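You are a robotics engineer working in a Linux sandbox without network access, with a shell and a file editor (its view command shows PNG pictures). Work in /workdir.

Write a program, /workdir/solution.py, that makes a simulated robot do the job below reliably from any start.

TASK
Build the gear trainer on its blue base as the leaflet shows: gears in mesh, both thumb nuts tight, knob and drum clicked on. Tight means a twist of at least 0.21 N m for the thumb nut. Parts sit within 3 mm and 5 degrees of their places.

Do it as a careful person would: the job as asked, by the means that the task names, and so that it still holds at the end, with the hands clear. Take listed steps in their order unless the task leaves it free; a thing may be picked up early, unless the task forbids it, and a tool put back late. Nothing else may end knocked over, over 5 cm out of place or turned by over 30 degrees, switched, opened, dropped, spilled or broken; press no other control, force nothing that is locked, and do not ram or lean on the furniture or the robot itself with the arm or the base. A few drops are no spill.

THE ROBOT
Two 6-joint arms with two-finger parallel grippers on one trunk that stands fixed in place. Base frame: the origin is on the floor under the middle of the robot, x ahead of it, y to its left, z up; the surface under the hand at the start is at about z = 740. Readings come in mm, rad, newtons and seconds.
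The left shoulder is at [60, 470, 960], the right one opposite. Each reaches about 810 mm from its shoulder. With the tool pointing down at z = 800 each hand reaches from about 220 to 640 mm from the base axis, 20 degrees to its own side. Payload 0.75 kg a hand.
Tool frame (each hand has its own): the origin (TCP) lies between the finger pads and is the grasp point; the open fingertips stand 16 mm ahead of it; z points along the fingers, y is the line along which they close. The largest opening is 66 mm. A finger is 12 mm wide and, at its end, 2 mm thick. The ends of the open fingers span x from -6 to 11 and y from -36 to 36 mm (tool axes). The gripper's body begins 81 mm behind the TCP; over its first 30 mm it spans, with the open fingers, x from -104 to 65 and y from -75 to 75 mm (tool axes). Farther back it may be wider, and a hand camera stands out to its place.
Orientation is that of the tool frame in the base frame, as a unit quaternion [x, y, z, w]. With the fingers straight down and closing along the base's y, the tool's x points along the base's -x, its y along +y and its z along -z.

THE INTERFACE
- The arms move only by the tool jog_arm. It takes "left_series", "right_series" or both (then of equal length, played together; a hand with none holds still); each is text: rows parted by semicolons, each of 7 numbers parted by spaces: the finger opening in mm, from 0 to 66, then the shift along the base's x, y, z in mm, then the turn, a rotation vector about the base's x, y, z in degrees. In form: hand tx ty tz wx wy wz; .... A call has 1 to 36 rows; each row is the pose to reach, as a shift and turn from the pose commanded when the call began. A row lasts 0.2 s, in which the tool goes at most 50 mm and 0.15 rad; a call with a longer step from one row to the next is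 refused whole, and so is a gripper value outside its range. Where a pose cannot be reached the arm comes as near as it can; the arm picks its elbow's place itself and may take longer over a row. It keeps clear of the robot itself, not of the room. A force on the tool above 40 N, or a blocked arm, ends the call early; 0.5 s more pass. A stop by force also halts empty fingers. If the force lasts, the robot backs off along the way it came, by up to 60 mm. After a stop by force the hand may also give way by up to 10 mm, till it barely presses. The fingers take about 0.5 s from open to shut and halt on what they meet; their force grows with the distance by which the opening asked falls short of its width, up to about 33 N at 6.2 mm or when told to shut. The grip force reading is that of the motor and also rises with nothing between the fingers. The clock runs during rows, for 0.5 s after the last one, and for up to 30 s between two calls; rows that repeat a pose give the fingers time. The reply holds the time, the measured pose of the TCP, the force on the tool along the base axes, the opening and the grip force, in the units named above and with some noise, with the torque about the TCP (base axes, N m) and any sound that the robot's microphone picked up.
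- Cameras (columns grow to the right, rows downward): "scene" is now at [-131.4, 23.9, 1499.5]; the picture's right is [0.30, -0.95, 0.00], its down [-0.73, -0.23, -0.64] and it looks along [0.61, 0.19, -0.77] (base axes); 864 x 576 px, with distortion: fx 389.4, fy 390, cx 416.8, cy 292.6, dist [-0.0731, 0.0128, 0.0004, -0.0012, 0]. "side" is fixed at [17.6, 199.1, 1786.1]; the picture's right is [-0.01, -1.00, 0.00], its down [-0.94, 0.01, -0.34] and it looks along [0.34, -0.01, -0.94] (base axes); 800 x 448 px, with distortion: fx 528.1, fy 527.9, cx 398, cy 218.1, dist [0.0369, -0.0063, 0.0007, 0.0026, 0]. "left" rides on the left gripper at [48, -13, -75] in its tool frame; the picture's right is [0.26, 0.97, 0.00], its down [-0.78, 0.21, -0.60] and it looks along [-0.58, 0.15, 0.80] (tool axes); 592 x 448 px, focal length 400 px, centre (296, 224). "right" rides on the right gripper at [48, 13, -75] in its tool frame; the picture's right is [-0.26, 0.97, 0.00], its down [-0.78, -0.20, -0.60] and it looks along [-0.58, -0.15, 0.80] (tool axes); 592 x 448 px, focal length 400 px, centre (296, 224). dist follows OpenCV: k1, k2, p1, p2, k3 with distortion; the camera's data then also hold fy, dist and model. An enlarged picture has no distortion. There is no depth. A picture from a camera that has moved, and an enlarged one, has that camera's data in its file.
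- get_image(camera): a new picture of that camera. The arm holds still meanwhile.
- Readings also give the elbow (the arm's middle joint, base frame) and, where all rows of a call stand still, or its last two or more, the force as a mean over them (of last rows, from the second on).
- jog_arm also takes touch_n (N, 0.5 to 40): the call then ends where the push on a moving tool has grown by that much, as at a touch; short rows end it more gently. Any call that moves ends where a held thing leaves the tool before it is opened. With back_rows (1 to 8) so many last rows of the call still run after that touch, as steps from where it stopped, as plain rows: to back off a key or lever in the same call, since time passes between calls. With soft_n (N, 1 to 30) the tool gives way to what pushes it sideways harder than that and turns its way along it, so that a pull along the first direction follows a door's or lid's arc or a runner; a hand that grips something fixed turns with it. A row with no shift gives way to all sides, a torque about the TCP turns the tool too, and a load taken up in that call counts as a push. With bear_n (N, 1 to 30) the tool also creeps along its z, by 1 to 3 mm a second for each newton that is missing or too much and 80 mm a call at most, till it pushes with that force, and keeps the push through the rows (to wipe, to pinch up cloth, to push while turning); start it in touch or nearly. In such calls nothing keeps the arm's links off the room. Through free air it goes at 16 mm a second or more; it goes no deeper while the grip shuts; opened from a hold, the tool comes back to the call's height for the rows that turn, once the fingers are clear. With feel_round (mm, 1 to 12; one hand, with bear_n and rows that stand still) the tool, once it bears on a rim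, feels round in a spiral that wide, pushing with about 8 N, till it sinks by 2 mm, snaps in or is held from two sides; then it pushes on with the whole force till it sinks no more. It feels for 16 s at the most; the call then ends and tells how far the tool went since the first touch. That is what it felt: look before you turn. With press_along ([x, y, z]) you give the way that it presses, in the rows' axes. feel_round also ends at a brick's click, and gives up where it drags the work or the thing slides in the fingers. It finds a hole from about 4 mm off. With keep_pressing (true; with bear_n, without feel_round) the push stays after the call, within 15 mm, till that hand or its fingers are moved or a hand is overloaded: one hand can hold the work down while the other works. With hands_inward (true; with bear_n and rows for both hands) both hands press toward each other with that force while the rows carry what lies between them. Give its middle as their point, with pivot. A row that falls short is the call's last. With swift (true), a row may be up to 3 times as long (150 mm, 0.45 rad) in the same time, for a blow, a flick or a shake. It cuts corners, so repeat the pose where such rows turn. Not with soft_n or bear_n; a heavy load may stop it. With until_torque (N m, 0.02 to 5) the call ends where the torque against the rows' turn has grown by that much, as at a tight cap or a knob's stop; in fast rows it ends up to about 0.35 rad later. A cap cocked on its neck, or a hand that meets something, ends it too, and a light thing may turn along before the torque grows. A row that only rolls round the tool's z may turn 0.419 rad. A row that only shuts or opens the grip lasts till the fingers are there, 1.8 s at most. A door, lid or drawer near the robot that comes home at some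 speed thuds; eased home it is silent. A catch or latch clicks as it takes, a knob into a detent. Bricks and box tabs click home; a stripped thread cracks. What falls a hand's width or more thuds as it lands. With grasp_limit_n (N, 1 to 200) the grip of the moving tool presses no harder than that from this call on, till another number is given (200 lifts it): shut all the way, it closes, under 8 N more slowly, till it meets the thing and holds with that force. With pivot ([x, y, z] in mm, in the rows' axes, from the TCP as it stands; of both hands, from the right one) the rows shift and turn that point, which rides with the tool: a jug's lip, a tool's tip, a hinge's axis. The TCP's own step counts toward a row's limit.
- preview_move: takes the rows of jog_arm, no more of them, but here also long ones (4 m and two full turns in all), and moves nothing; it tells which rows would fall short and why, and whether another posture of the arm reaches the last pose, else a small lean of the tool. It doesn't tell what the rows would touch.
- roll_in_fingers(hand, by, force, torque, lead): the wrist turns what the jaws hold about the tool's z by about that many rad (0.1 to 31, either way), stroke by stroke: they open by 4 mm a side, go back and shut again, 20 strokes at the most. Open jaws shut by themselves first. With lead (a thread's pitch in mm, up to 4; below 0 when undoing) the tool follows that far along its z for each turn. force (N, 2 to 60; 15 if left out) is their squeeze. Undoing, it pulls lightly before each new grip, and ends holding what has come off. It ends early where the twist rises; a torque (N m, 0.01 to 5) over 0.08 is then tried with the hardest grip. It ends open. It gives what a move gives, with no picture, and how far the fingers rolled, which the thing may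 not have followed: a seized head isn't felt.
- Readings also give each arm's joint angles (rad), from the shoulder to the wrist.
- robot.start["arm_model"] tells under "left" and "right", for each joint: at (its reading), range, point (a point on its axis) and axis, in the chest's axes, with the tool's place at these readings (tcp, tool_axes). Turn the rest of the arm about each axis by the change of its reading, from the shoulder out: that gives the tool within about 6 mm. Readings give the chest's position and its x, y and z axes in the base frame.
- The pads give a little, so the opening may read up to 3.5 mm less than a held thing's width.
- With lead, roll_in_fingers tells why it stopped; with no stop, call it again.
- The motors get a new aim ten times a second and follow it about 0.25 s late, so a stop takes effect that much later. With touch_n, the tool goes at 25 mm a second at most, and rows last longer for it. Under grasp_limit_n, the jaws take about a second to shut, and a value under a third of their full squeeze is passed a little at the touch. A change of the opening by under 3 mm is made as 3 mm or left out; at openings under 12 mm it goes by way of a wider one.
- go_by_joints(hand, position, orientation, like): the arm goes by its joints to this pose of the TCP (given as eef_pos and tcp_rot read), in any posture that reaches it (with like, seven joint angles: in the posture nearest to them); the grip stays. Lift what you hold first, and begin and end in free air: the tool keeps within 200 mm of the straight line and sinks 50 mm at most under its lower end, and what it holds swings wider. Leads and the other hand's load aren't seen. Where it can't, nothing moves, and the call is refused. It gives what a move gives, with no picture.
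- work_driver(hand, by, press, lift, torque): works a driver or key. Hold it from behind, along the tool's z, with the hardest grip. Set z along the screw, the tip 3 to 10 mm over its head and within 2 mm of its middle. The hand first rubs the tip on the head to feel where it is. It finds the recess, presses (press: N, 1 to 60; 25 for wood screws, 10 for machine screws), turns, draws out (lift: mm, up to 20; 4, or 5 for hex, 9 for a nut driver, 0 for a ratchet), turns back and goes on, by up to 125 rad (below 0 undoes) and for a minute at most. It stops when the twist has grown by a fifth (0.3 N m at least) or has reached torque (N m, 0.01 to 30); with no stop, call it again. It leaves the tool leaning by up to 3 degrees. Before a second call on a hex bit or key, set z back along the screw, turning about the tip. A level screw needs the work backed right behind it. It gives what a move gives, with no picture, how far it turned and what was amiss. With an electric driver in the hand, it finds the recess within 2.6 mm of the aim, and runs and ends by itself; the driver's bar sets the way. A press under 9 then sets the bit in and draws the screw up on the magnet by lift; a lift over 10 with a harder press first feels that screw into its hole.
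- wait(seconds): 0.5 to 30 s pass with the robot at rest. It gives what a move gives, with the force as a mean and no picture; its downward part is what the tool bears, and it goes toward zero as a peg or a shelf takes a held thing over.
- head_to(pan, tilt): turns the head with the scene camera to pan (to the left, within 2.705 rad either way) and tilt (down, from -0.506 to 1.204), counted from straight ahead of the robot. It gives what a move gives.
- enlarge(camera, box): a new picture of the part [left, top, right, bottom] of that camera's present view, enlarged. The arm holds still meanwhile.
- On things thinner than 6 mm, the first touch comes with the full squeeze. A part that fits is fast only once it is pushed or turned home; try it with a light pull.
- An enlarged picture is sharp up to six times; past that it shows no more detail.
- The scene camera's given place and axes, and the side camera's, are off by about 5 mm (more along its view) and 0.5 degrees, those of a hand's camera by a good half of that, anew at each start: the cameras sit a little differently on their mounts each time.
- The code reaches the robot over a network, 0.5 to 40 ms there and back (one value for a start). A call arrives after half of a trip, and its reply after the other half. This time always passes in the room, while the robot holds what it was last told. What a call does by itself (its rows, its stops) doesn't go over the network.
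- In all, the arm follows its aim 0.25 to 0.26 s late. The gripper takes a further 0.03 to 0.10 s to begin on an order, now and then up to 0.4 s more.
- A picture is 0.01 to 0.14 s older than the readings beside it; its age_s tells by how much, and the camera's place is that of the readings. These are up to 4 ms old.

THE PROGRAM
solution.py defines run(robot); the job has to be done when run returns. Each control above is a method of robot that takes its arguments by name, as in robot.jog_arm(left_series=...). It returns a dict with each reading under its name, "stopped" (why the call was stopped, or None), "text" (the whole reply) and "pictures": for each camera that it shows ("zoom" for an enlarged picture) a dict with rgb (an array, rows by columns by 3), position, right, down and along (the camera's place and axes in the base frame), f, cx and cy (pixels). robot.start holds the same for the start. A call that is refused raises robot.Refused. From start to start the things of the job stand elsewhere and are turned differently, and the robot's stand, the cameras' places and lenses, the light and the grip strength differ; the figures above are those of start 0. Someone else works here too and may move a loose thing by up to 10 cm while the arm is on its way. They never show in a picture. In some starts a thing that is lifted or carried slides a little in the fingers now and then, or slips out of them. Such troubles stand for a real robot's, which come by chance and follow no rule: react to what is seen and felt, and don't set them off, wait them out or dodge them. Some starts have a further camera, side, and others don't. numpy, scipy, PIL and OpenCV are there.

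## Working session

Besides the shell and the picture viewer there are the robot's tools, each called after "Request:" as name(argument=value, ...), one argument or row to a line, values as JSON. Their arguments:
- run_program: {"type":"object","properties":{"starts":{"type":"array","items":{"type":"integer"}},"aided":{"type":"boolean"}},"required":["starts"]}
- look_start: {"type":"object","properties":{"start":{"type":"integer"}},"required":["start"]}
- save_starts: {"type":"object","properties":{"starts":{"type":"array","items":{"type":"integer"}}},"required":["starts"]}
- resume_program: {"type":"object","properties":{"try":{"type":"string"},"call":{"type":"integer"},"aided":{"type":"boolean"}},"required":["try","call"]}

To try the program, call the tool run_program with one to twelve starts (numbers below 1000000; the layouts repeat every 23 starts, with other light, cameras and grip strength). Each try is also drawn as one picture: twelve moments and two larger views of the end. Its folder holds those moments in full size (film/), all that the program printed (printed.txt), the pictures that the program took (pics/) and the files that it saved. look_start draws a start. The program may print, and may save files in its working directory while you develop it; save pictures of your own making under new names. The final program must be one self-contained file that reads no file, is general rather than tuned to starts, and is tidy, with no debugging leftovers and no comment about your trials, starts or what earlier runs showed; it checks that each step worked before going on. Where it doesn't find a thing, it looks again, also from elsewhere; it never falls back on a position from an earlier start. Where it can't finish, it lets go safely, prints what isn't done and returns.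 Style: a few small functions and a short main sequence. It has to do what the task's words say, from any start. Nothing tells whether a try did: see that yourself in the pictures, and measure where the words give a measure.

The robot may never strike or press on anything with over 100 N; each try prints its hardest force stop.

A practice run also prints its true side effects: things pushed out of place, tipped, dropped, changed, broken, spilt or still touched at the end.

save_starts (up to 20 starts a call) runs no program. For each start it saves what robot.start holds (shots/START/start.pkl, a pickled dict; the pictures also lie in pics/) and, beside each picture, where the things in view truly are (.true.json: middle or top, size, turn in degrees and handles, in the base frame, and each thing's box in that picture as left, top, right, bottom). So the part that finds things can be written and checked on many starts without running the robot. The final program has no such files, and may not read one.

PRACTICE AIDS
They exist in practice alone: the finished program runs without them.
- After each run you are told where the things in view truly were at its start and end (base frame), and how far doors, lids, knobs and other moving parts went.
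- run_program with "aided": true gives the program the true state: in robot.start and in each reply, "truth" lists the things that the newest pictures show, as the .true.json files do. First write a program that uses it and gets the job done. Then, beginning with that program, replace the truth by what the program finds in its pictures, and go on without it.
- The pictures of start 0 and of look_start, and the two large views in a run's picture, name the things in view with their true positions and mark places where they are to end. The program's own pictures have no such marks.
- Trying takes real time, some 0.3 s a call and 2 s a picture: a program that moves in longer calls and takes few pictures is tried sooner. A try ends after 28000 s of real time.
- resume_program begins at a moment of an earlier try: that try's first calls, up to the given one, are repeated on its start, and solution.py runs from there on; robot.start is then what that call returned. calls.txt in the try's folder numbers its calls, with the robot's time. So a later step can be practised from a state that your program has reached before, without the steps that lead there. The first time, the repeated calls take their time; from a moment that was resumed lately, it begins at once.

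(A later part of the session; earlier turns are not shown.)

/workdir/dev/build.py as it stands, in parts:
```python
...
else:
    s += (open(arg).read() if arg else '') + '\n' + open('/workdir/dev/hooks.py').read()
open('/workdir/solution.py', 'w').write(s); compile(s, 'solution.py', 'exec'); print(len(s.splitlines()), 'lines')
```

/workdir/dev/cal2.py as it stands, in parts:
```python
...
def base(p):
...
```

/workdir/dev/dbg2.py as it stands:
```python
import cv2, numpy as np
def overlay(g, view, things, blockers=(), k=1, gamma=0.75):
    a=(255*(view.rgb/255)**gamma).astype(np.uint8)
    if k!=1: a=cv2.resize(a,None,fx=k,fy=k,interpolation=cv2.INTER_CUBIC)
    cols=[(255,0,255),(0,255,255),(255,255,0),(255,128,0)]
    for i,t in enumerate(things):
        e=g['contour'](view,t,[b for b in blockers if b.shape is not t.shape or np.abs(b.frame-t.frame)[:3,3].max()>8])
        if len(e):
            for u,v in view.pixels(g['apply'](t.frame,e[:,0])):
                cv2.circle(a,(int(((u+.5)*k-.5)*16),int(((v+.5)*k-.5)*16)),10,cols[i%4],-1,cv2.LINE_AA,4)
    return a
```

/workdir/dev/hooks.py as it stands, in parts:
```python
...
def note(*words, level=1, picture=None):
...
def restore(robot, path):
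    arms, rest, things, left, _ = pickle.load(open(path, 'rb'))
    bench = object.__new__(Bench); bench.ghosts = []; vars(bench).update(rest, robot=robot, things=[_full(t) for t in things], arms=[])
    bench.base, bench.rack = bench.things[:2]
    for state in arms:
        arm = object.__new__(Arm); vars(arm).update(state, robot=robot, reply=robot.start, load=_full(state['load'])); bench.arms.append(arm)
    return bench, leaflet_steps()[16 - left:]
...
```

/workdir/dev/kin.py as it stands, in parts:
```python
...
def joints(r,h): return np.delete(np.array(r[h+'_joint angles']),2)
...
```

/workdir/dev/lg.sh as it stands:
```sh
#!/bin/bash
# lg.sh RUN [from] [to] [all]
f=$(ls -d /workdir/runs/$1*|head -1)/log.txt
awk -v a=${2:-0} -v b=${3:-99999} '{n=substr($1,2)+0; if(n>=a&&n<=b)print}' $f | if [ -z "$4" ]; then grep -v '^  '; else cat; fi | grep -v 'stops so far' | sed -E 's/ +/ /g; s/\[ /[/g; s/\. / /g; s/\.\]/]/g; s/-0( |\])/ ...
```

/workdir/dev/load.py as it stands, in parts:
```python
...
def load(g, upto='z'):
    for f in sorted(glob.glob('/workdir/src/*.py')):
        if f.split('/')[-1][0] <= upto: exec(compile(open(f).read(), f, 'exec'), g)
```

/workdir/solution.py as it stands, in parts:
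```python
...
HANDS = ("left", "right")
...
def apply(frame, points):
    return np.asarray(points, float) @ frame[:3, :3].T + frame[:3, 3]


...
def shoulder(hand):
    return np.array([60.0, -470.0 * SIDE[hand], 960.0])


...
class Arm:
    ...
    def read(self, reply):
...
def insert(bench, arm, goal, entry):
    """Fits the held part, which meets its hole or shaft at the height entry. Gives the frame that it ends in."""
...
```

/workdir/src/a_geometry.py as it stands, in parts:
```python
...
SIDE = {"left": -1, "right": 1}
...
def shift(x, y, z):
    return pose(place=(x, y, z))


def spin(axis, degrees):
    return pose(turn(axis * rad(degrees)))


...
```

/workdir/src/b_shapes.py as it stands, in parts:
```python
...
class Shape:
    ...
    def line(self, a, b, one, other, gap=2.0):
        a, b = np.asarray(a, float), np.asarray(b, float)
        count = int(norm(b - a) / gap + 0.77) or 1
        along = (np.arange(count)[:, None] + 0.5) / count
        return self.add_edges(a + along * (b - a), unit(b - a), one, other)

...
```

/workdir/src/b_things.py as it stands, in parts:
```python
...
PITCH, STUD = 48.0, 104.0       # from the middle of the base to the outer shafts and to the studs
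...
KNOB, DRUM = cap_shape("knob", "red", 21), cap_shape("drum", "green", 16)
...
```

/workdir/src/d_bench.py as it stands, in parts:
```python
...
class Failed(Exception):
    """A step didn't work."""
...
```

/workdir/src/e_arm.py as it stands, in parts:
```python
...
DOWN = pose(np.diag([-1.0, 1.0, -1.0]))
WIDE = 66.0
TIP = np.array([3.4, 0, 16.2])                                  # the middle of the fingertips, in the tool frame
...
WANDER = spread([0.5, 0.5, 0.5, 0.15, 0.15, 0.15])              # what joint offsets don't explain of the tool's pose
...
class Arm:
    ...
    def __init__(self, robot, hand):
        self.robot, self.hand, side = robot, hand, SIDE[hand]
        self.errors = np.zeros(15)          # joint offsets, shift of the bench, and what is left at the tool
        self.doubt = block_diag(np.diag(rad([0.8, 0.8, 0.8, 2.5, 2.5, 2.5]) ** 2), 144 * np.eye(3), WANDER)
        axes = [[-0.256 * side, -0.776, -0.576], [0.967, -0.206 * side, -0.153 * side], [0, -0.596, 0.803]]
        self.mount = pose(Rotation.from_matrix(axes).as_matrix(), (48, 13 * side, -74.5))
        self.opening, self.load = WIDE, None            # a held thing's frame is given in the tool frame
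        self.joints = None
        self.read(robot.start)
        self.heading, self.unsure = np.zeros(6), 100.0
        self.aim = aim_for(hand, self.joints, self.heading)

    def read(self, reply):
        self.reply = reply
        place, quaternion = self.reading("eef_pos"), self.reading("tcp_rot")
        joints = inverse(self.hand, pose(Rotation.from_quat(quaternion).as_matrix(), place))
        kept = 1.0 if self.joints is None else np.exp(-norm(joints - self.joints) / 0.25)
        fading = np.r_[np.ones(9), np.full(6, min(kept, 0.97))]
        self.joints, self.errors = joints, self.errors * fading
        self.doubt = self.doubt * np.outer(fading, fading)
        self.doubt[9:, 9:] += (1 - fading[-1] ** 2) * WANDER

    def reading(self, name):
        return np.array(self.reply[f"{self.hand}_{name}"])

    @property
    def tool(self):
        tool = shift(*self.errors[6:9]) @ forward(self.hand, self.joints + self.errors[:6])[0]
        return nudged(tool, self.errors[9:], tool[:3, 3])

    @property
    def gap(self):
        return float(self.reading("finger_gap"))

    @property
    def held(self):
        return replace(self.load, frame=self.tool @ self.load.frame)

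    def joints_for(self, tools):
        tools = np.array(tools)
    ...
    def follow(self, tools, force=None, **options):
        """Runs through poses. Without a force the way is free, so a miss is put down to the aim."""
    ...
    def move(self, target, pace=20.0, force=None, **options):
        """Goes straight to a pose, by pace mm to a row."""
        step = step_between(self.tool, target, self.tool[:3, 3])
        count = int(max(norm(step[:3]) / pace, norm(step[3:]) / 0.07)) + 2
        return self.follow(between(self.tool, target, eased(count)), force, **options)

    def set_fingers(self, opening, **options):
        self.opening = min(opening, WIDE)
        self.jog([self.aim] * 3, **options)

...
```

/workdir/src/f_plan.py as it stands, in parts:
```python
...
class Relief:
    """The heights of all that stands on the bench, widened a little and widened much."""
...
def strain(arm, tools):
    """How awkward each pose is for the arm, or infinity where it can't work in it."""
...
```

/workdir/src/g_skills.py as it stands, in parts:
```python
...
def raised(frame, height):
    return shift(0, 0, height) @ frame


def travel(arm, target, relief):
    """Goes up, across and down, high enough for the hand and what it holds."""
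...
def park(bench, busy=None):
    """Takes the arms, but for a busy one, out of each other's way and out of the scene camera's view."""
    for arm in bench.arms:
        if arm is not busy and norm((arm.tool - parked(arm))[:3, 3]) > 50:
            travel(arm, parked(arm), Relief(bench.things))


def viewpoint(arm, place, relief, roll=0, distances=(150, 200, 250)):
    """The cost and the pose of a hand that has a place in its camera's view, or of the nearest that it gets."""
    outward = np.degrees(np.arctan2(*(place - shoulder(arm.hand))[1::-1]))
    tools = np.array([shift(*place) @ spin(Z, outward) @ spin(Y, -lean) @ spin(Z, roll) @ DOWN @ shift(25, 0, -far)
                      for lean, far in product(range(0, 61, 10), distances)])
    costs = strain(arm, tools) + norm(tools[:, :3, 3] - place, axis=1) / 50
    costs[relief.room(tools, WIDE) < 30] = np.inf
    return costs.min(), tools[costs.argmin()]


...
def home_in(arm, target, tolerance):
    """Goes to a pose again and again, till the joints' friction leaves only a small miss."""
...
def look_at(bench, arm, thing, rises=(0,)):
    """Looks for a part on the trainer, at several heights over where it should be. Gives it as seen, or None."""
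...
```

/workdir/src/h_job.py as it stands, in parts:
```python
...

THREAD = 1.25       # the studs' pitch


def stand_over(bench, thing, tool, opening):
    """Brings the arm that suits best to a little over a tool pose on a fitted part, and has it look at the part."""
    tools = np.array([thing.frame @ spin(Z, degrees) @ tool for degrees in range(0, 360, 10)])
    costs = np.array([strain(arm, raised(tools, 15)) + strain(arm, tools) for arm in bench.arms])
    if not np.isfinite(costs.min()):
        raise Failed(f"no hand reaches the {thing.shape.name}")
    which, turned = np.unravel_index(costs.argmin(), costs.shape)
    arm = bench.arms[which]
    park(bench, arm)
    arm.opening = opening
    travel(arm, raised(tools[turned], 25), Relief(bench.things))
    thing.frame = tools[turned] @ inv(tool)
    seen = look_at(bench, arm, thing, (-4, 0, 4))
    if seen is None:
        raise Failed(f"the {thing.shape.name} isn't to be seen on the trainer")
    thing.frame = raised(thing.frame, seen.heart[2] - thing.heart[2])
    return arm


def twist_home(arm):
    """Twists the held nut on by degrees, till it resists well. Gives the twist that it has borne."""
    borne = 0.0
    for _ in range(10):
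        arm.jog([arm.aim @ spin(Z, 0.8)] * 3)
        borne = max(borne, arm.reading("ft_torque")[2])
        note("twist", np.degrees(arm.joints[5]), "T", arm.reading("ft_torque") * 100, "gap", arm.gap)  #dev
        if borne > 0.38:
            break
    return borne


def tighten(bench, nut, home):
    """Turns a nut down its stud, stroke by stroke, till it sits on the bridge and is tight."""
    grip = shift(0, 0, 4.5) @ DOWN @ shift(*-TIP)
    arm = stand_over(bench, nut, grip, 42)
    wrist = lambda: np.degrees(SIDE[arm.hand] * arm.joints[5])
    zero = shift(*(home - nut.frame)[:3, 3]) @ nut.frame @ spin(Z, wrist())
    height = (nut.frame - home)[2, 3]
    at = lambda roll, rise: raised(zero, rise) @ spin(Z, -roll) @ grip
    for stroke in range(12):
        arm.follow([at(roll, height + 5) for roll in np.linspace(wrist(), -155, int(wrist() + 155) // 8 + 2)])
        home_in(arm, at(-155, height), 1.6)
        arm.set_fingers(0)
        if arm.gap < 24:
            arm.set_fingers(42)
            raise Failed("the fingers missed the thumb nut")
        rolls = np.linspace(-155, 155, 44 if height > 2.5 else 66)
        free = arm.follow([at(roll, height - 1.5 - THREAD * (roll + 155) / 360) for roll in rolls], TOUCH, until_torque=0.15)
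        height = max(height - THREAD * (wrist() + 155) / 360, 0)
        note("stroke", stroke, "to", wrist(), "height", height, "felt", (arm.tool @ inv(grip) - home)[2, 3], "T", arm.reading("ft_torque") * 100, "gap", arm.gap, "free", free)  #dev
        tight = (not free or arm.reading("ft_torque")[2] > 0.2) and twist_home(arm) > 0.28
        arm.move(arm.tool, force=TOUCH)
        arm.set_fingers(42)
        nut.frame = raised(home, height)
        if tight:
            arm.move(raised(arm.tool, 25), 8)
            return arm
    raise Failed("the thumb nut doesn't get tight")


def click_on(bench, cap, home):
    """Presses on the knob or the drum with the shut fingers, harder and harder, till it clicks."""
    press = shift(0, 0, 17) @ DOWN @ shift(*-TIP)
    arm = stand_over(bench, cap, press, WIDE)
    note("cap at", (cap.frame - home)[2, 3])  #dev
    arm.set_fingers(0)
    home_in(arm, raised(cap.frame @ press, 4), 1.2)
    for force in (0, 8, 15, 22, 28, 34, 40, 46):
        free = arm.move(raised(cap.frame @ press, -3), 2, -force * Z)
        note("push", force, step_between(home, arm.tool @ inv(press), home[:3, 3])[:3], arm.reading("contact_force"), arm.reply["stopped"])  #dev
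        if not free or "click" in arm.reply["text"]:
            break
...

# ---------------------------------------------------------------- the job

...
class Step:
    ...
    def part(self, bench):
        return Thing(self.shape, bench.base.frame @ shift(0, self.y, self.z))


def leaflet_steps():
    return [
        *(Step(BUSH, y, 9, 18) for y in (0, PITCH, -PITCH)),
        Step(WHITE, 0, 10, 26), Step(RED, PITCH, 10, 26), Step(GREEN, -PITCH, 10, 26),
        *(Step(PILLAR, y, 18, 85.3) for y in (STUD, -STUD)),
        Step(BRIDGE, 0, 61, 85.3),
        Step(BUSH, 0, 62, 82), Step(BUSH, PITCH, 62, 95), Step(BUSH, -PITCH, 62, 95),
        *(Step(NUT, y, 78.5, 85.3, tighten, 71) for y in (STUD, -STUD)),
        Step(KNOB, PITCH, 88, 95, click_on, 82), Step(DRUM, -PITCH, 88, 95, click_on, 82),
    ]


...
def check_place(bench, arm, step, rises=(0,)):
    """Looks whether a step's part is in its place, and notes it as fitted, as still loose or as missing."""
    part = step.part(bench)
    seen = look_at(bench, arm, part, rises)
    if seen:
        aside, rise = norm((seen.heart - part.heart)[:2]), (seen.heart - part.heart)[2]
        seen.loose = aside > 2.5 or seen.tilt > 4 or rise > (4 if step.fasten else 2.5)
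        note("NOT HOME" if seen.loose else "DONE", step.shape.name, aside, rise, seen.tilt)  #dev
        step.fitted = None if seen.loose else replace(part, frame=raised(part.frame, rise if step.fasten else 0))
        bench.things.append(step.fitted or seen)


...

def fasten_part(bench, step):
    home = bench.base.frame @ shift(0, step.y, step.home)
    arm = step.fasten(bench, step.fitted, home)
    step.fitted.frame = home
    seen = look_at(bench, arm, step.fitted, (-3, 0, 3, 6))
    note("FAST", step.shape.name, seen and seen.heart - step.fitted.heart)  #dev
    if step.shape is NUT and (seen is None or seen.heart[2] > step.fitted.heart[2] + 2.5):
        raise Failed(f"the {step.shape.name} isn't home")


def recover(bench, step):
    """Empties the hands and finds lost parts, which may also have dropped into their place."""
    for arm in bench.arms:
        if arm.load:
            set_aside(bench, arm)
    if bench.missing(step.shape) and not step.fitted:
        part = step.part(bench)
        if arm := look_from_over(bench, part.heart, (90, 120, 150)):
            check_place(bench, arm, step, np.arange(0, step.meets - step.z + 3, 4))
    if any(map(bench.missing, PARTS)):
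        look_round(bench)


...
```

```bash
cd /workdir && dev/lg.sh 018_start3 | grep -v sight | cut -c1-200; cat runs/018_start3/printed.txt | tail
```

```text
c0 t0 CHECKPOINT 13 cpu 0.41
c0 t0 LEG thumb nut -104.00 [339.4 -138.4 746.6] tilt 0.04 right 0.31 last lean -9.98 slack 18
c10 t891 gripped thumb nut gap 27.00 force 33.30 in tool [5.6 -0.3 22 ] planned [5.6 0 20.8]
c13 t897 load right thumb nut first 0.25 score 0.48 off (tool) [-0.5 -0.1 -0.6 -0.4 3.2 0.7] [ov004 n13]
c15 t899 load right thumb nut first 0.58 score 0.58 off (tool) [0 0 0 0 0 0.3] [ov006 n15]
c19 t904 sink aim -3 at [0.7 0.3 0 0.1 -0.1 0.2] F [-1.7 -1.6 7.7]
c23 t909 DONE thumb nut 0.33 -0.45 0.29
c32 t936 stroke 0 to 154.90 height 5.01 felt 2.63 T [-13 31 5] gap 26.20 free True
c42 t966 stroke 1 to 155.09 height 3.93 felt 3.33 T [-1 -7 6] gap 26.20 free True
c52 t992 stroke 2 to 155.06 height 2.85 felt 4.75 T [7 -16 8] gap 27.00 free True
c61 t1020 stroke 3 to 154.63 height 1.78 felt 1.32 T [13 -23 8] gap 26.60 free True
c71 t1051 stroke 4 to 155.04 height 0.70 felt 1.43 T [15 18 0] gap 26.20 free True
c81 t1083 stroke 5 to 155.14 height 0 felt -1.72 T [-3 22 -1] gap 26.60 free True
c89 t1102 TEXT stopped in row 8 (right hand): the torque grew by the amount asked; the commanded pose is now the measured one
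c89 t1102 stroke 6 to -126.69 height 0 felt 0.03 T [17 -36 -2] gap 27.00 free False
c90 t1103 twist -126.50 T [-33 24 3] gap 27.00
c91 t1104 twist -125.27 T [-11 12 4] gap 27.00
c92 t1106 twist -124.78 T [12 -20 6] gap 27.00
c93 t1107 twist -123.54 T [36 7 0] gap 27.00
c94 t1108 twist -123.20 T [26 -38 6] gap 27.00
c95 t1109 twist -121.89 T [15 24 0] gap 27.00
c96 t1110 twist -121.19 T [-32 22 1] gap 27.00
c97 t1111 twist -120.74 T [43 -26 4] gap 27.00
c98 t1112 twist -120.02 T [-33 24 5] gap 27.00
c99 t1113 twist -118.58 T [7 28 0] gap 27.00
c108 t1136 TEXT stopped in row 14 (right hand): the torque grew by the amount asked; the commanded pose is now the measured one
c108 t1136 stroke 7 to 110.06 height 0 felt -0.75 T [13 -30 -20] gap 26.60 free False
c109 t1138 twist 110.06 T [-4 35 -8] gap 26.60
c110 t1139 twist 110.08 T [-7 32 9] gap 26.60
c111 t1140 twist 110.11 T [-28 32 19] gap 26.60
c112 t1141 twist 110.37 T [31 -29 29] gap 26.60
c113 t1142 twist 110.51 T [-25 25 32] gap 26.60
c114 t1143 twist 110.76 T [-17 26 41] gap 26.60
c118 t1147 FAST thumb nut [0 -0.1 -0.7]
c118 t1147 CHECKPOINT 14 cpu 3.56
c118 t1147 LEG knob 48.00 [353.6 -262.6 748.5] tilt 0.11 right 5.15 last lean 40.01 slack 18
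c126 t1163 gripped knob gap 40.70 force 33.50 in tool [-2.7 -1 19.6] planned [-3.3 0 19.3]
c130 t1174 load right knob first 0.30 score 0.54 off (tool) [-1.3 -0.2 1.8 0.1 0.5 0.7] [ov016 n130]
c132 t1176 load right knob first 0.62 score 0.62 off (tool) [0 0 0 0 0 -0.1] [ov018 n132]
c138 t1183 sink aim -3 at [-0.8 -0.6 -4.1 -0.1 0 -0.1] F [-4.4 -5.8 3.1]
c142 t1187 DONE knob 0.40 -7.65 0.21
c147 t1205 cap at -0.99
c150 t1210 push 0 [1.5 -1.4 1.6] [7 -6.7 13.3] None
c151 t1211 push 8 [0.6 -1 1.4] [-0.9 1.4 20.9] None
c152 t1213 TEXT heard: snap
c152 t1213 push 15 [0.3 -0.9 0.4] [-5.5 4.3 22.9] None
c153 t1214 push 22 [0.3 -0.9 0.4] [-4.9 2 31 ] None
c154 t1216 push 28 [0.4 -0.9 0.4] [-5.8 4.9 36.2] None
c155 t1217 TEXT stopped in row 3 (left hand): the force on the tool passed its limit at 46 N (the readings are from after the stop); the commanded pose is now the measured one
c155 t1217 push 34 [0.4 0.2 0.8] [-8.3 7.6 -1.2] stopped in row 3 (left hand): the force on the tool passed its limit at 46 N (the readings are from after the stop); the commanded pose is now the meas
c158 t1220 FAST knob [0.5 -0.3 -2.4]
c158 t1220 CHECKPOINT 15 cpu 5.26
c158 t1220 LEG drum -48.00 [467 -199.5 748.5] tilt 0.12 right 1.47 last lean -14.91 slack 18
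c168 t1242 gripped drum gap 30.40 force 32.40 in tool [6.6 -1.2 20.6] planned [6.5 0 20.3]
c171 t1248 load right drum first 0.38 score 0.58 off (tool) [-0.7 -0.2 0.4 0.1 -0.6 0.2] [ov028 n171]
c173 t1250 load right drum first 0.69 score 0.69 off (tool) [0 0 0 0 0 0] [ov030 n173]
c176 t1254 sink aim -3 at [0.7 0 -0.7 0 -0.1 0.4] F [-0.6 0.1 3.5]
c180 t1258 DONE drum 0.52 -6.02 0.95
c180 t1258 TROUBLE no hand reaches the drum
c180 t1258 CHECKPOINT 15 cpu 6.50
c180 t1258 TROUBLE no hand reaches the drum
c180 t1258 CHECKPOINT 15 cpu 6.50
c180 t1258 TROUBLE no hand reaches the drum
c180 t1258 CHECKPOINT 15 cpu 6.50
c180 t1258 TROUBLE no hand reaches the drum
c180 t1258 CHECKPOINT 15 cpu 6.50
c180 t1258 TROUBLE no hand reaches the drum
c183 t1266 END real 1155.34 cpu 6.64
Trying again: no hand reaches the drum
Trying again: no hand reaches the drum
Trying again: no hand reaches the drum
Trying again: no hand reaches the drum
Trying again: no hand reaches the drum
GAVE UP no hand reaches the drum
```

View /workdir/runs/018_start3/film.png

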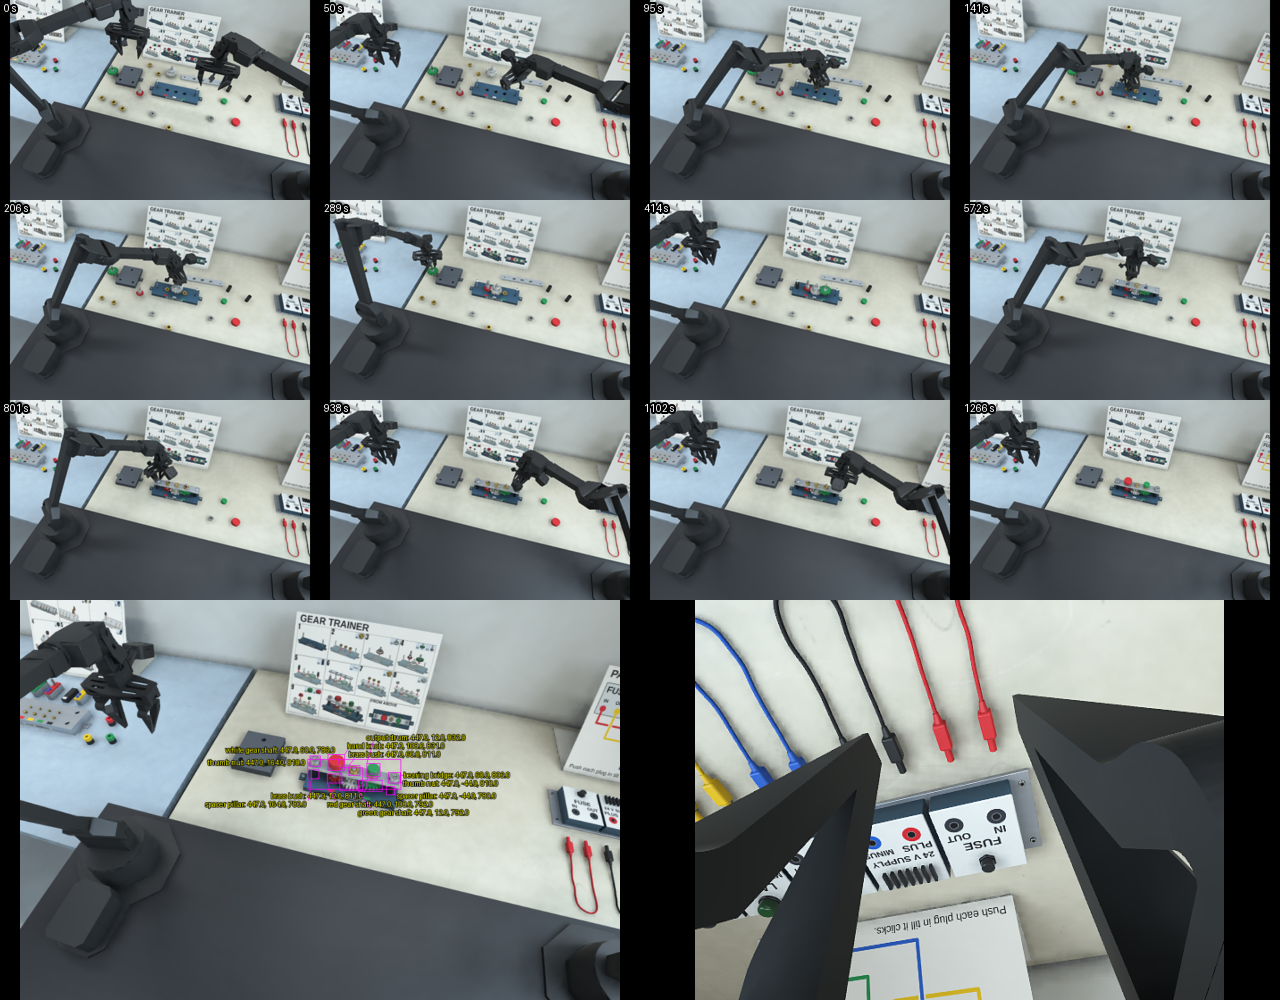

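```bash
cd /workdir && grep -h "heard" runs/*/log.txt | sed -E 's/^c[0-9]+ t[0-9]+ //' | sort | uniq -c; cat dev/load.py dev/offline.py; python - <<'E'
import pickle,sys,numpy as np
sys.path.insert(0,'dev')
exec(open('solution.py').read().split('# appended to practice')[0])
np.set_printoptions(precision=1,suppress=True,linewidth=200)
for n in range(12):
    d=pickle.load(open(f'/tmp/bench{n}.pkl','rb'))
    b=[t for t in d if t[0]=='base'][0][1]
    out=[]
    for y in (104,-104):
        p=apply(b,(0,y,71+4.5+16.2+199.75+25))
        out.append(min(norm(p-shoulder(h)) for h in HANDS))
    print(n,b[:3,3],np.degrees(np.arctan2(b[1,0],b[0,0])).round(1),np.array(out))
E
```

```text
      1 TEXT heard: snap
import glob, sys, pickle
def load(g, upto='z'):
    for f in sorted(glob.glob('/workdir/src/*.py')):
        if f.split('/')[-1][0] <= upto: exec(compile(open(f).read(), f, 'exec'), g)
import sys; sys.path.insert(0,'/workdir/dev')
from load import *; load(globals(),sys.argv[1] if len(sys.argv)>1 and sys.argv[1].isalpha() else 'z'); import time, json
from dbg2 import overlay; from mont import mont
np.set_printoptions(linewidth=200,suppress=True,precision=1)
class Replay:
    def __init__(s,n):
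        s.start,s.log=pickle.load(open(f'/workdir/runs/012_start{n}/log.pkl','rb')); s.z=[l for l in s.log if l['name']=='enlarge']
    def get_image(s,camera): return [l for l in s.log if l['name']=='get_image'][0]['r']
    def enlarge(s,camera,box): return min(s.z,key=lambda l:np.abs(np.array(l['kw']['box'])-box).sum())['r']
def truth(n):
    th={}
    for c in ('scene','side','left','right'):
        try:
            for t in json.load(open(f'/workdir/shots/{n}/pics/000_{c}.true.json'))['things']: th[(t['name'],tuple(t['centre']))]=t
        except FileNotFoundError: pass
    return list(th.values())
def centre(t): c=t.shape.corners; return apply(t.frame,(c.min(0)+c.max(0))/2)
if __name__=='__main__':
    for n in [int(a) for a in sys.argv[2:]] or range(12):
        t0=time.time(); b=Bench(Replay(n),[]); t1=time.time(); b.survey(); t2=time.time(); T=truth(n); out=[]; E=[]
        for t in b.loose():
            c=[u for u in T if t.shape.name in u['name']]; u=min(c,key=lambda u:norm(centre(t)-u['centre'])) if c else dict(centre=centre(t),tilt=0); E.append((t,centre(t)-u['centre'],u['tilt']))
        m=np.median([e[1] for e in E],0)
        print(n,f'{t1-t0:.1f}s {t2-t1:.1f}s found',len(E),'missing',[s.name for s in PARTS if b.missing(s)],'offset',m,'min score',round(min(t.score for t in b.loose()),2))
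        for t,e,tl in E:
            if norm(e-m)>4 or abs(t.tilt-tl)>4 or t.score<.5: print('    ',t.shape.name,centre(t),e-m,round(t.tilt),tl,round(t.score,2))
        pickle.dump([(t.shape.name,t.frame,t.loose) for t in b.things],open(f'/tmp/bench{n}.pkl','wb'))
0 [452.3 157.8 740. ] 0.1 [454.4 580.2]
1 [439.2  57.9 740. ] -0.1 [498.2 576.7]
2 [458.2  56.4 740. ] -0.6 [514.4 587.7]
3 [450.8  63.2 740. ] 0.1 [503.6 588.5]
4 [ 456.9 -144.6  740. ] -0.2 [592.9 464.4]
5 [492.5   4.  740. ] -0.2 [572.4 577. ]
6 [452.5  68.  740. ] 0.4 [501.5 593.6]
7 [510.2   1.5 740. ] -0.3 [587.7 588.6]
8 [459.5  59.8 740. ] -0.1 [512.6 591.7]
9 [490.4  16.1 740. ] 0.3 [562.6 583.9]
10 [ 452.4 -241.4  740. ] 0.3 [522.9 423.5]
11 [ 479.6 -179.4  740. ] 0.9 [582.8 470.7]
```

```bash
cd /workdir && python - <<'E'
import pickle
s=pickle.load(open('shots/0/start.pkl','rb'))
print([ (j['range']) for j in s['arm_model']['left']['joints']] if 'joints' in s['arm_model']['left'] else s['arm_model']['left'])
E
dev/lg.sh 018_start3 23 62 all | cut -c1-220; dev/lg.sh 018_start3 142 158 all | cut -c1-220
```

```text
{'at': [0.22777, -0.03334, 0.0, 1.71077, -0.0007, 1.47917, 0.22567], 'range': [[-3.05433, 3.05433], [-1.81514, 1.22173], [0.0, 0.0], [0.03491, 3.10669], [-3.05433, 3.05433], [-1.8326, 2.19911], [-3.05433, 3.05433]], 'point': [[60.0, 470.0, -48.0], [60.0, 470.0, 0.0], [60.0, 470.0, 0.0], [108.3, 458.8, 301.8], [302.0, 413.9, 280.5], [398.8, 391.4, 269.9], [397.3, 391.9, 165.1]], 'axis': [[0.0, 0.0, -1.0], [0.2259, 0.9742, 0.0], [0.0, 0.0, 0.0], [0.2259, 0.9742, 0.0], [-0.9686, 0.2246, 0.1065], [0.2259, 0.9741, 0.0007], [0.0146, -0.0041, 0.9999]], 'slides': [False, False, False, False, False, False, False], 'tcp': [396.0, 392.2, 70.1], 'tool_axes': [[-0.9999, 0.0014, 0.0138], [0.0014, 1.0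, 0.0041], [-0.0138, 0.0041, -0.9999]]}
c23 t909 sight right base span 2.35 rough 0.60 score 0.69 off [0 -0.1 0.1 0 0 0 ] [ov007 n23]
c23 t909 sight right thumb nut span 12.81 rough 0.49 score 0.63 off [0.4 0.1 -0.5 -0.1 0.3 0 ] [ov008 n23]
c23 t909 DONE thumb nut 0.33 -0.45 0.29
 c24 t914 move right free miss [0 -1.1 -2.5 -0.2 0.2 0.2] q [0.9 -2.1 -4.8 1 2.3 4.1] hd [-1 1 1 1 -1 1] F [-8.4 -9.2 0.8] gap 41.80 
c25 t914 sight right base span 2.87 rough 0.70 score 0.73 off [-0.1 0 0 0 0 0 ] [ov009 n25]
c25 t914 sight right thumb nut span 12.86 rough 0.27 score 0.66 off [0.4 -0.4 3 0.2 0.2 0 ] [ov010 n25]
 c27 t922 move right free miss [0.8 1 3.2 0.2 -0.2 -0.7] q [-0.4 0.6 9.8 0.4 -5.5 -13 ] hd [-1 -1 1 1 -1 -1] F [14.7 17.2 -2.9] gap 41.80 
 c28 t923 move right free miss [-0.2 -0.7 -2.1 -0.6 0.2 0.2] q [-0.8 -10.6 13.5 3.9 -13.3 2.1] hd [-1 1 1 1 -1 -1] F [-5.9 -7.2 1.7] gap 41.80 
 c32 t936 move right [0 0 0] miss [0 -0.4 -0.9 -0.1 -0.1 0.6] q [-0.8 0.6 -4.2 3.6 3.4 9.4] hd [1 -1 1 1 -1 1] F [16.8 17.7 -3.6] gap 26.20 
c32 t936 stroke 0 to 154.90 height 5.01 felt 2.63 T [-13 31 5] gap 26.20 free True
 c33 t937 move right [0 0 0] miss [0 0 0 0.2 0 0.1] q [0.5 2.7 -5.3 -1.6 4.9 2.4] hd [1 -1 1 1 -1 1] F [17 16.9 -3.6] gap 26.20 
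 c36 t948 move right free miss [0.6 1.4 1.9 0.2 -0.2 0 ] q [-0.9 -1.5 9.1 0.2 -2.9 -1.3] hd [-1 -1 1 1 -1 -1] F [8.5 8.8 -4.4] gap 42.60 
 c37 t949 move right free miss [-0.6 -2 -3 -0.2 0.1 0.3] q [1.1 3.6 -17.1 1.5 9.9 6 ] hd [-1 1 1 1 -1 -1] F [-9.2 -10.5 1.2] gap 42.60 
 c38 t950 move right free miss [0.4 -0.6 -0.5 -0.4 0.3 0.3] q [1 -9 15.9 0.7 -14.8 6.3] hd [1 1 -1 1 1 1] F [-12.5 -14.3 -0.6] gap 42.60 
 c42 t966 move right [0 0 0] miss [-0.1 0.1 0.9 -0.1 -0.1 0.5] q [-1.5 0.6 1.8 3.6 -2.6 5.9] hd [1 -1 1 1 -1 1] F [6.6 7.1 -7.5] gap 26.20 
c42 t966 stroke 1 to 155.09 height 3.93 felt 3.33 T [-1 -7 6] gap 26.20 free True
 c43 t967 move right [0 0 0] miss [0 -0.1 -0.1 0.2 -0.3 -0.2] q [-0.3 7.1 -14 1.2 12.8 -3.4] hd [1 -1 1 1 -1 1] F [17 18.8 -3.5] gap 26.20 
 c46 t978 move right free miss [-0.4 -0.1 1 0.2 -0.1 -0.1] q [0 6.4 -9 -1 5.7 -2.4] hd [-1 -1 1 1 -1 -1] F [16.2 18.4 -3 ] gap 42.20 
 c47 t979 move right free miss [-0.6 -0.9 -3.8 -0.3 0.4 0.2] q [1 -7.5 1.7 -2.1 -2.6 4.7] hd [-1 1 1 1 -1 -1] F [-11.8 -13.4 0.4] gap 42.20 
 c48 t980 move right free miss [0.1 0.4 2 0 -0.3 0.2] q [-1.9 4.3 -1.6 4.7 1.2 0.7] hd [1 -1 1 -1 -1 1] F [9.6 9.8 -3.5] gap 42.20 
 c52 t992 move right [0 0 0] miss [-0.1 0.3 3.4 0 -0.2 0.5] q [-1.2 5 1.8 2 -4.6 6.5] hd [1 -1 1 1 -1 1] F [1.1 0.7 -0.7] gap 27.00 
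c52 t992 stroke 2 to 155.06 height 2.85 felt 4.75 T [7 -16 8] gap 27.00 free True
 c53 t993 move right [0 0 0] miss [0 0 0 0.1 -0.1 0 ] q [-0.1 2.3 -4.4 0.4 4.1 -0.2] hd [1 -1 1 1 -1 1] F [12.5 13.6 -0.5] gap 27.00 
 c56 t1004 move right free miss [-0.3 0 1 0.2 -0.2 -0.1] q [-0.4 7.5 -11.1 0.2 8.4 -3 ] hd [-1 -1 1 1 -1 -1] F [16 19.1 -2.1] gap 41.80 
 c57 t1006 move right free miss [-0.4 0 -0.4 -0.2 0.1 -0.1] q [-1 -3.3 4.9 1.4 -5.3 -3.8] hd [-1 1 -1 1 -1 -1] F [-10.9 -10.7 0.8] gap 41.80 
 c61 t1020 move right [0 0 0] miss [0 -0.4 1.1 -0.2 -0.1 0.9] q [-0.7 0.4 2.8 3.3 -5.3 14 ] hd [1 -1 1 1 -1 1] F [-0.7 -0.9 -9.1] gap 26.60 
c61 t1020 stroke 3 to 154.63 height 1.78 felt 1.32 T [13 -23 8] gap 26.60 free True
 c62 t1022 move right [0 0 0] miss [0.1 -0.1 -0.1 0 -0.2 0 ] q [-0.6 1.8 -3.8 2.4 3.6 -1 ] hd [1 -1 1 1 -1 1] F [15.8 18 -3.7] gap 26.60 
c142 t1187 sight right base span 2.37 rough 0.70 score 0.75 off [-0.1 -0.1 -0.1 0 0 0 ] [ov019 n142]
c142 t1187 sight right knob span 12.80 rough 0.53 score 0.76 off [0.3 0.3 -7.7 0.2 0 0.3] [ov020 n142]
c142 t1187 DONE knob 0.40 -7.65 0.21
 c144 t1197 move right free miss [0.9 -1 -0.6 0.5 -0.1 -0.1] q [9.8 -3.6 1.2 -8.9 3.4 10.2] hd [-1 1 -1 -1 1 -1] F [-3.3 0.3 -3.2] gap 50.50 
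 c146 t1205 move left free miss [0.6 -0.8 0.8 0.1 0.1 0.1] q [-0.3 -5.2 12.2 0 -9.2 -2.6] hd [1 1 1 1 -1 -1] F [2.9 -1.4 3.8] gap 66.10 
c147 t1205 sight left base span 2.56 rough 0.81 score 0.89 off [-0.2 -0.1 0.1 0 0 0 ] [ov021 n147]
c147 t1205 sight left knob span 12.79 rough 0.76 score 0.70 off [0.7 -0.1 0.7 -0.2 -0.5 -0.5] [ov022 n147]
c147 t1205 cap at -0.99
 c149 t1208 move left free miss [0.5 -0.7 -0.3 0.1 0.2 0.2] q [-0.4 -6.8 11.5 0.2 -8.3 -3.6] hd [1 1 1 1 -1 -1] F [2.5 -1.9 3.9] gap 0.00 
 c150 t1210 move left [0 0 0] miss [1.2 -1.2 5.6 -0.3 -0.5 -0.1] q [-1.2 7.7 5 3 -2.7 -0.8] hd [1 1 1 1 -1 -1] F [7 -6.7 13.3] gap 0.00 
c150 t1210 push 0 [1.5 -1.4 1.6] [7 -6.7 13.3] None
 c151 t1211 move left [0 0 -8] miss [0.3 -0.6 5.4 -0.6 -0.5 -0.2] q [0.3 14.7 -8.6 -2.2 7.9 4 ] hd [-1 1 1 1 -1 -1] F [-0.9 1.4 20.9] gap 0.00 
c151 t1211 push 8 [0.6 -1 1.4] [-0.9 1.4 20.9] None
c152 t1213 TEXT heard: snap
 c152 t1213 move left [0 0 -15] miss [-0.1 -0.5 4.4 -0.7 -0.6 -0.2] q [-0.3 16.4 -15.2 -1.5 14.6 3.2] hd [-1 1 -1 -1 1 1] F [-5.5 4.3 22.9] gap 0.00 
c152 t1213 push 15 [0.3 -0.9 0.4] [-5.5 4.3 22.9] None
 c153 t1214 move left [0 0 -22] miss [0 -0.5 4.4 -0.6 -0.5 -0.2] q [0.1 14.6 -11.9 -2.3 11.2 3.8] hd [-1 1 -1 -1 1 1] F [-4.9 2 31 ] gap 0.00 
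c153 t1214 push 22 [0.3 -0.9 0.4] [-4.9 2 31 ] None
 c154 t1216 move left [0 0 -28] miss [0.1 -0.4 4.4 -0.7 -0.5 -0.2] q [1.1 15.1 -12.8 -4.3 12.3 5.4] hd [-1 1 -1 -1 1 1] F [-5.8 4.9 36.2] gap 0.00 
c154 t1216 push 28 [0.4 -0.9 0.4] [-5.8 4.9 36.2] None
c155 t1217 TEXT stopped in row 3 (left hand): the force on the tool passed its limit at 46 N (the readings are from after the stop); the commanded pose is now the measured one
 c155 t1217 move left [0 0 -34] miss [0.2 0.5 4.8 -0.5 -0.3 -0.2] q [2.2 14.3 -9.8 -3.7 5.7 6.4] hd [1 1 -1 -1 1 1] F [-8.3 7.6 -1.2] gap 0.00 stopped in row 3 (left hand): the force on the tool passed its limit at 46 N 
c155 t1217 push 34 [0.4 0.2 0.8] [-8.3 7.6 -1.2] stopped in row 3 (left hand): the force on the tool passed its limit at 46 N (the readings are from after the stop); the commanded pose is now the measured one
 c156 t1219 move left free miss [3.1 -3.2 9.8 -1.1 -1.3 0 ] q [-1 14.9 5.8 1.7 8.4 -1 ] hd [0 -1 -1 0 1 0] F [0.6 -0.9 -5.4] gap 0.00 
c158 t1220 sight left base span 2.37 rough 0.81 score 0.89 off [-0.1 -0.1 0 0 0 0 ] [ov023 n158]
c158 t1220 sight left knob span 12.80 rough 0.76 score 0.69 off [0.6 -0.3 0.5 -0.3 -0.3 -0.7] [ov024 n158]
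c158 t1220 FAST knob [0.5 -0.3 -2.4]
c158 t1220 CHECKPOINT 15 cpu 5.26
c158 t1220 LEG drum -48.00 [467 -199.5 748.5] tilt 0.12 right 1.47 last lean -14.91 slack 18
```

```bash
cd /workdir && python - <<'E'
import re
p='src/h_job.py'; s=open(p).read()
a=s.index('def stand_over'); b=s.index('def twist_home')
s=s[:a]+'''def stand_over(bench, thing, place, opening, leans):
    """Brings the hand that suits best over a place on a fitted part, and looks at it. Gives the arm and its lean."""
    choices = list(product(bench.arms, leans))
    tools = [raised(pointing(arm, place, lean), 22) @ shift(*-TIP) for arm, lean in choices]
    costs = [strain(arm, tool[None])[0] + 40 * lean / max(leans) for (arm, lean), tool in zip(choices, tools)]
    if not np.isfinite(min(costs)):
        raise Failed(f"no hand reaches the {thing.shape.name}")
    arm, lean = choices[np.argmin(costs)]
    note("over", thing.shape.name, arm.hand, lean, min(costs))  #dev
    park(bench, arm)
    arm.opening = opening
    travel(arm, tools[np.argmin(costs)], Relief(bench.things))
    if look_at(bench, arm, thing, (-4, 0, 4)) is None:
        raise Failed(f"the {thing.shape.name} isn't to be seen on the trainer")
    return arm, lean


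'''+s[b:]
a=s.index('def tighten'); b=s.index('# ---------------------------------------------------------------- the job')
s=s[:a]+'''def tighten(bench, nut, home):
    """Turns a nut down its stud, stroke by stroke, till it sits on the bridge and is tight."""
    place, height = apply(home, 4.5 * Z), (nut.frame - home)[2, 3]
    arm, lean = stand_over(bench, nut, place + height * Z, 42, (0, 2, 4, 6))

    def at(roll, rise):
        return pointing(arm, place + rise * Z, lean, -roll) @ shift(*-TIP)

    for _ in range(12):
        arm.follow([at(roll, height + 5) for roll in np.linspace(arm.roll, -STROKE, int(arm.roll + STROKE) // 8 + 3)])
        home_in(arm, at(-STROKE, height), 1.6)
        arm.set_fingers(0)
        gripped, start, tight = arm.gap > 24, arm.roll, False
        if gripped:
            rolls = np.linspace(-STROKE, STROKE, 44 if height > 2.5 else 66)
            free = arm.follow([at(roll, height - 1.5 - THREAD * (roll + STROKE) / 360) for roll in rolls],
                              TOUCH, until_torque=0.15)
            note("stroke", _, "to", arm.roll, "height", height, "felt", apply(arm.tool, TIP)[2] - place[2], "T", arm.reading("ft_torque") * 100, "gap", arm.gap, "free", free)  #dev
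            tight = (not free or arm.reading("ft_torque")[2] > 0.2) and twist_home(arm) > 0.28
            height = max(height - THREAD * (arm.roll - start) / 360, 0)
            nut.frame = raised(home, height)
        arm.move(arm.tool, force=TOUCH)
        arm.set_fingers(42)
        if tight or not gripped:
            break
    arm.move(raised(arm.tool, 20), 8)
    seen = look_at(bench, arm, replace(nut, frame=home), (-3, 0, 3, 6))
    note("FAST", tight, "counted", height, "seen", seen and (seen.frame - home)[:3, 3])  #dev
    return tight and seen is not None and min(height, (seen.frame - home)[2, 3]) < 2.5


def click_on(bench, cap, home):
    """Presses on the knob or the drum with the shut fingers, harder and harder, till it snaps on."""
    def snapped():
        return any(norm(place - cap.heart) < 40 for arm in bench.arms for place in arm.snaps)

    if not snapped():
        top = apply(cap.frame, 17 * Z)
        arm, lean = stand_over(bench, cap, top, WIDE, range(0, 41, 5))
        tool = pointing(arm, top, lean) @ shift(*-TIP)
        arm.set_fingers(0)
        home_in(arm, raised(tool, 5), 1.2)
        for force in (0, 8, 15, 21, 26, 30, 36, 46):
            free = arm.move(raised(tool, -3), 2, -force * Z)
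            note("push", force, apply(arm.tool, TIP) - top, arm.reading("contact_force"), arm.reply["stopped"])  #dev
            if snapped() or not free:
                break
        arm.move(raised(tool, 20), 5, TOUCH)
    return snapped()


'''+s[b:]
s=s.replace('''THREAD = 1.25       # the studs' pitch
''','''THREAD = 1.25       # the studs' pitch
STROKE = 152        # how far the wrist rolls to either side, in degrees
''')
s=s.replace("Step(KNOB, PITCH, 88, 95, click_on, 82), Step(DRUM, -PITCH, 88, 95, click_on, 82)","Step(KNOB, PITCH, 83.5, 95, click_on, 82.5), Step(DRUM, -PITCH, 83.5, 95, click_on, 82.5)")
s=s.replace('''        step.fitted = None if seen.loose else replace(part, frame=raised(part.frame, rise if step.fasten else 0))
''','''        step.fitted = None if seen.loose else part
''')
a=s.index('def fasten_part'); b=s.index('def recover')
s=s[:a]+'''def fasten_part(bench, step):
    home = bench.base.frame @ shift(0, step.y, step.home)
    if not step.fasten(bench, step.fitted, home):
        raise Failed(f"the {step.shape.name} isn't fast")
    step.fitted.frame = home


'''+s[b:]
open(p,'w').write(s)

p='src/g_skills.py'; s=open(p).read()
s=s.replace('''def viewpoint(arm, place, relief, roll=0, distances=(150, 200, 250)):
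    """The cost and the pose of a hand that has a place in its camera's view, or of the nearest that it gets."""
    outward = np.degrees(np.arctan2(*(place - shoulder(arm.hand))[1::-1]))
    tools = np.array([shift(*place) @ spin(Z, outward) @ spin(Y, -lean) @ spin(Z, roll) @ DOWN @ shift(25, 0, -far)
                      for lean, far in product(range(0, 61, 10), distances)])
''','''def pointing(arm, place, lean, roll=0):
    """A tool pose at a place, with the fingers down but leaning away from the shoulder."""
    outward = np.degrees(np.arctan2(*(place - shoulder(arm.hand))[1::-1]))
    return shift(*place) @ spin(Z, outward) @ spin(Y, -lean) @ spin(Z, roll) @ DOWN


def viewpoint(arm, place, relief, roll=0, distances=(150, 200, 250)):
    """The cost and the pose of the best stand for a hand whose camera is to see a place."""
    tools = np.array([pointing(arm, place, lean, roll) @ shift(25, 0, -far)
                      for lean, far in product(range(0, 61, 10), distances)])
''')
open(p,'w').write(s)

p='src/e_arm.py'; s=open(p).read()
s=s.replace('''        self.joints = None
        self.read''','''        self.joints, self.snaps = None, []              # snaps: where the tool was when one was heard
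        self.read''')
s=s.replace('''        self.doubt[9:, 9:] += (1 - fading[-1] ** 2) * WANDER
''','''        self.doubt[9:, 9:] += (1 - fading[-1] ** 2) * WANDER
        if any("snap" in line for line in reply.get("text", "").splitlines() if line.startswith("heard")):
            self.snaps.append(self.tool[:3, 3])
''')
s=s.replace('''    @property
    def held(self):''','''    @property
    def roll(self):
        """The wrist's last joint, in degrees clockwise as seen from above."""
        return np.degrees(SIDE[self.hand] * (self.joints[5] + self.errors[5]))

    @property
    def held(self):''')
open(p,'w').write(s)
s=open('dev/hooks.py').read()
s=s.replace("vars(arm).update(state, robot=robot,","arm.snaps = []; vars(arm).update(state, robot=robot,")
open('dev/hooks.py','w').write(s)
E
sed -n 1,80p src/h_job.py
```

```text
# ---------------------------------------------------------------- fastening

THREAD = 1.25       # the studs' pitch
STROKE = 152        # how far the wrist rolls to either side, in degrees


def stand_over(bench, thing, place, opening, leans):
    """Brings the hand that suits best over a place on a fitted part, and looks at it. Gives the arm and its lean."""
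    choices = list(product(bench.arms, leans))
    tools = [raised(pointing(arm, place, lean), 22) @ shift(*-TIP) for arm, lean in choices]
    costs = [strain(arm, tool[None])[0] + 40 * lean / max(leans) for (arm, lean), tool in zip(choices, tools)]
    if not np.isfinite(min(costs)):
        raise Failed(f"no hand reaches the {thing.shape.name}")
    arm, lean = choices[np.argmin(costs)]
    note("over", thing.shape.name, arm.hand, lean, min(costs))  #dev
    park(bench, arm)
    arm.opening = opening
    travel(arm, tools[np.argmin(costs)], Relief(bench.things))
    if look_at(bench, arm, thing, (-4, 0, 4)) is None:
        raise Failed(f"the {thing.shape.name} isn't to be seen on the trainer")
    return arm, lean


def twist_home(arm):
    """Twists the held nut on by degrees, till it resists well. Gives the twist that it has borne."""
    borne = 0.0
    for _ in range(10):
        arm.jog([arm.aim @ spin(Z, 0.8)] * 3)
        borne = max(borne, arm.reading("ft_torque")[2])
        note("twist", np.degrees(arm.joints[5]), "T", arm.reading("ft_torque") * 100, "gap", arm.gap)  #dev
        if borne > 0.38:
            break
    return borne


def tighten(bench, nut, home):
    """Turns a nut down its stud, stroke by stroke, till it sits on the bridge and is tight."""
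    place, height = apply(home, 4.5 * Z), (nut.frame - home)[2, 3]
    arm, lean = stand_over(bench, nut, place + height * Z, 42, (0, 2, 4, 6))

    def at(roll, rise):
        return pointing(arm, place + rise * Z, lean, -roll) @ shift(*-TIP)

    for _ in range(12):
        arm.follow([at(roll, height + 5) for roll in np.linspace(arm.roll, -STROKE, int(arm.roll + STROKE) // 8 + 3)])
        home_in(arm, at(-STROKE, height), 1.6)
        arm.set_fingers(0)
        gripped, start, tight = arm.gap > 24, arm.roll, False
        if gripped:
            rolls = np.linspace(-STROKE, STROKE, 44 if height > 2.5 else 66)
            free = arm.follow([at(roll, height - 1.5 - THREAD * (roll + STROKE) / 360) for roll in rolls],
                              TOUCH, until_torque=0.15)
            note("stroke", _, "to", arm.roll, "height", height, "felt", apply(arm.tool, TIP)[2] - place[2], "T", arm.reading("ft_torque") * 100, "gap", arm.gap, "free", free)  #dev
            tight = (not free or arm.reading("ft_torque")[2] > 0.2) and twist_home(arm) > 0.28
            height = max(height - THREAD * (arm.roll - start) / 360, 0)
            nut.frame = raised(home, height)
        arm.move(arm.tool, force=TOUCH)
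        arm.set_fingers(42)
        if tight or not gripped:
            break
    arm.move(raised(arm.tool, 20), 8)
    seen = look_at(bench, arm, replace(nut, frame=home), (-3, 0, 3, 6))
    note("FAST", tight, "counted", height, "seen", seen and (seen.frame - home)[:3, 3])  #dev
    return tight and seen is not None and min(height, (seen.frame - home)[2, 3]) < 2.5


def click_on(bench, cap, home):
    """Presses on the knob or the drum with the shut fingers, harder and harder, till it snaps on."""
    def snapped():
        return any(norm(place - cap.heart) < 40 for arm in bench.arms for place in arm.snaps)

    if not snapped():
        top = apply(cap.frame, 17 * Z)
        arm, lean = stand_over(bench, cap, top, WIDE, range(0, 41, 5))
        tool = pointing(arm, top, lean) @ shift(*-TIP)
        arm.set_fingers(0)
        home_in(arm, raised(tool, 5), 1.2)
        for force in (0, 8, 15, 21, 26, 30, 36, 46):
            free = arm.move(raised(tool, -3), 2, -force * Z)
            note("push", force, apply(arm.tool, TIP) - top, arm.reading("contact_force"), arm.reply["stopped"])  #dev
```

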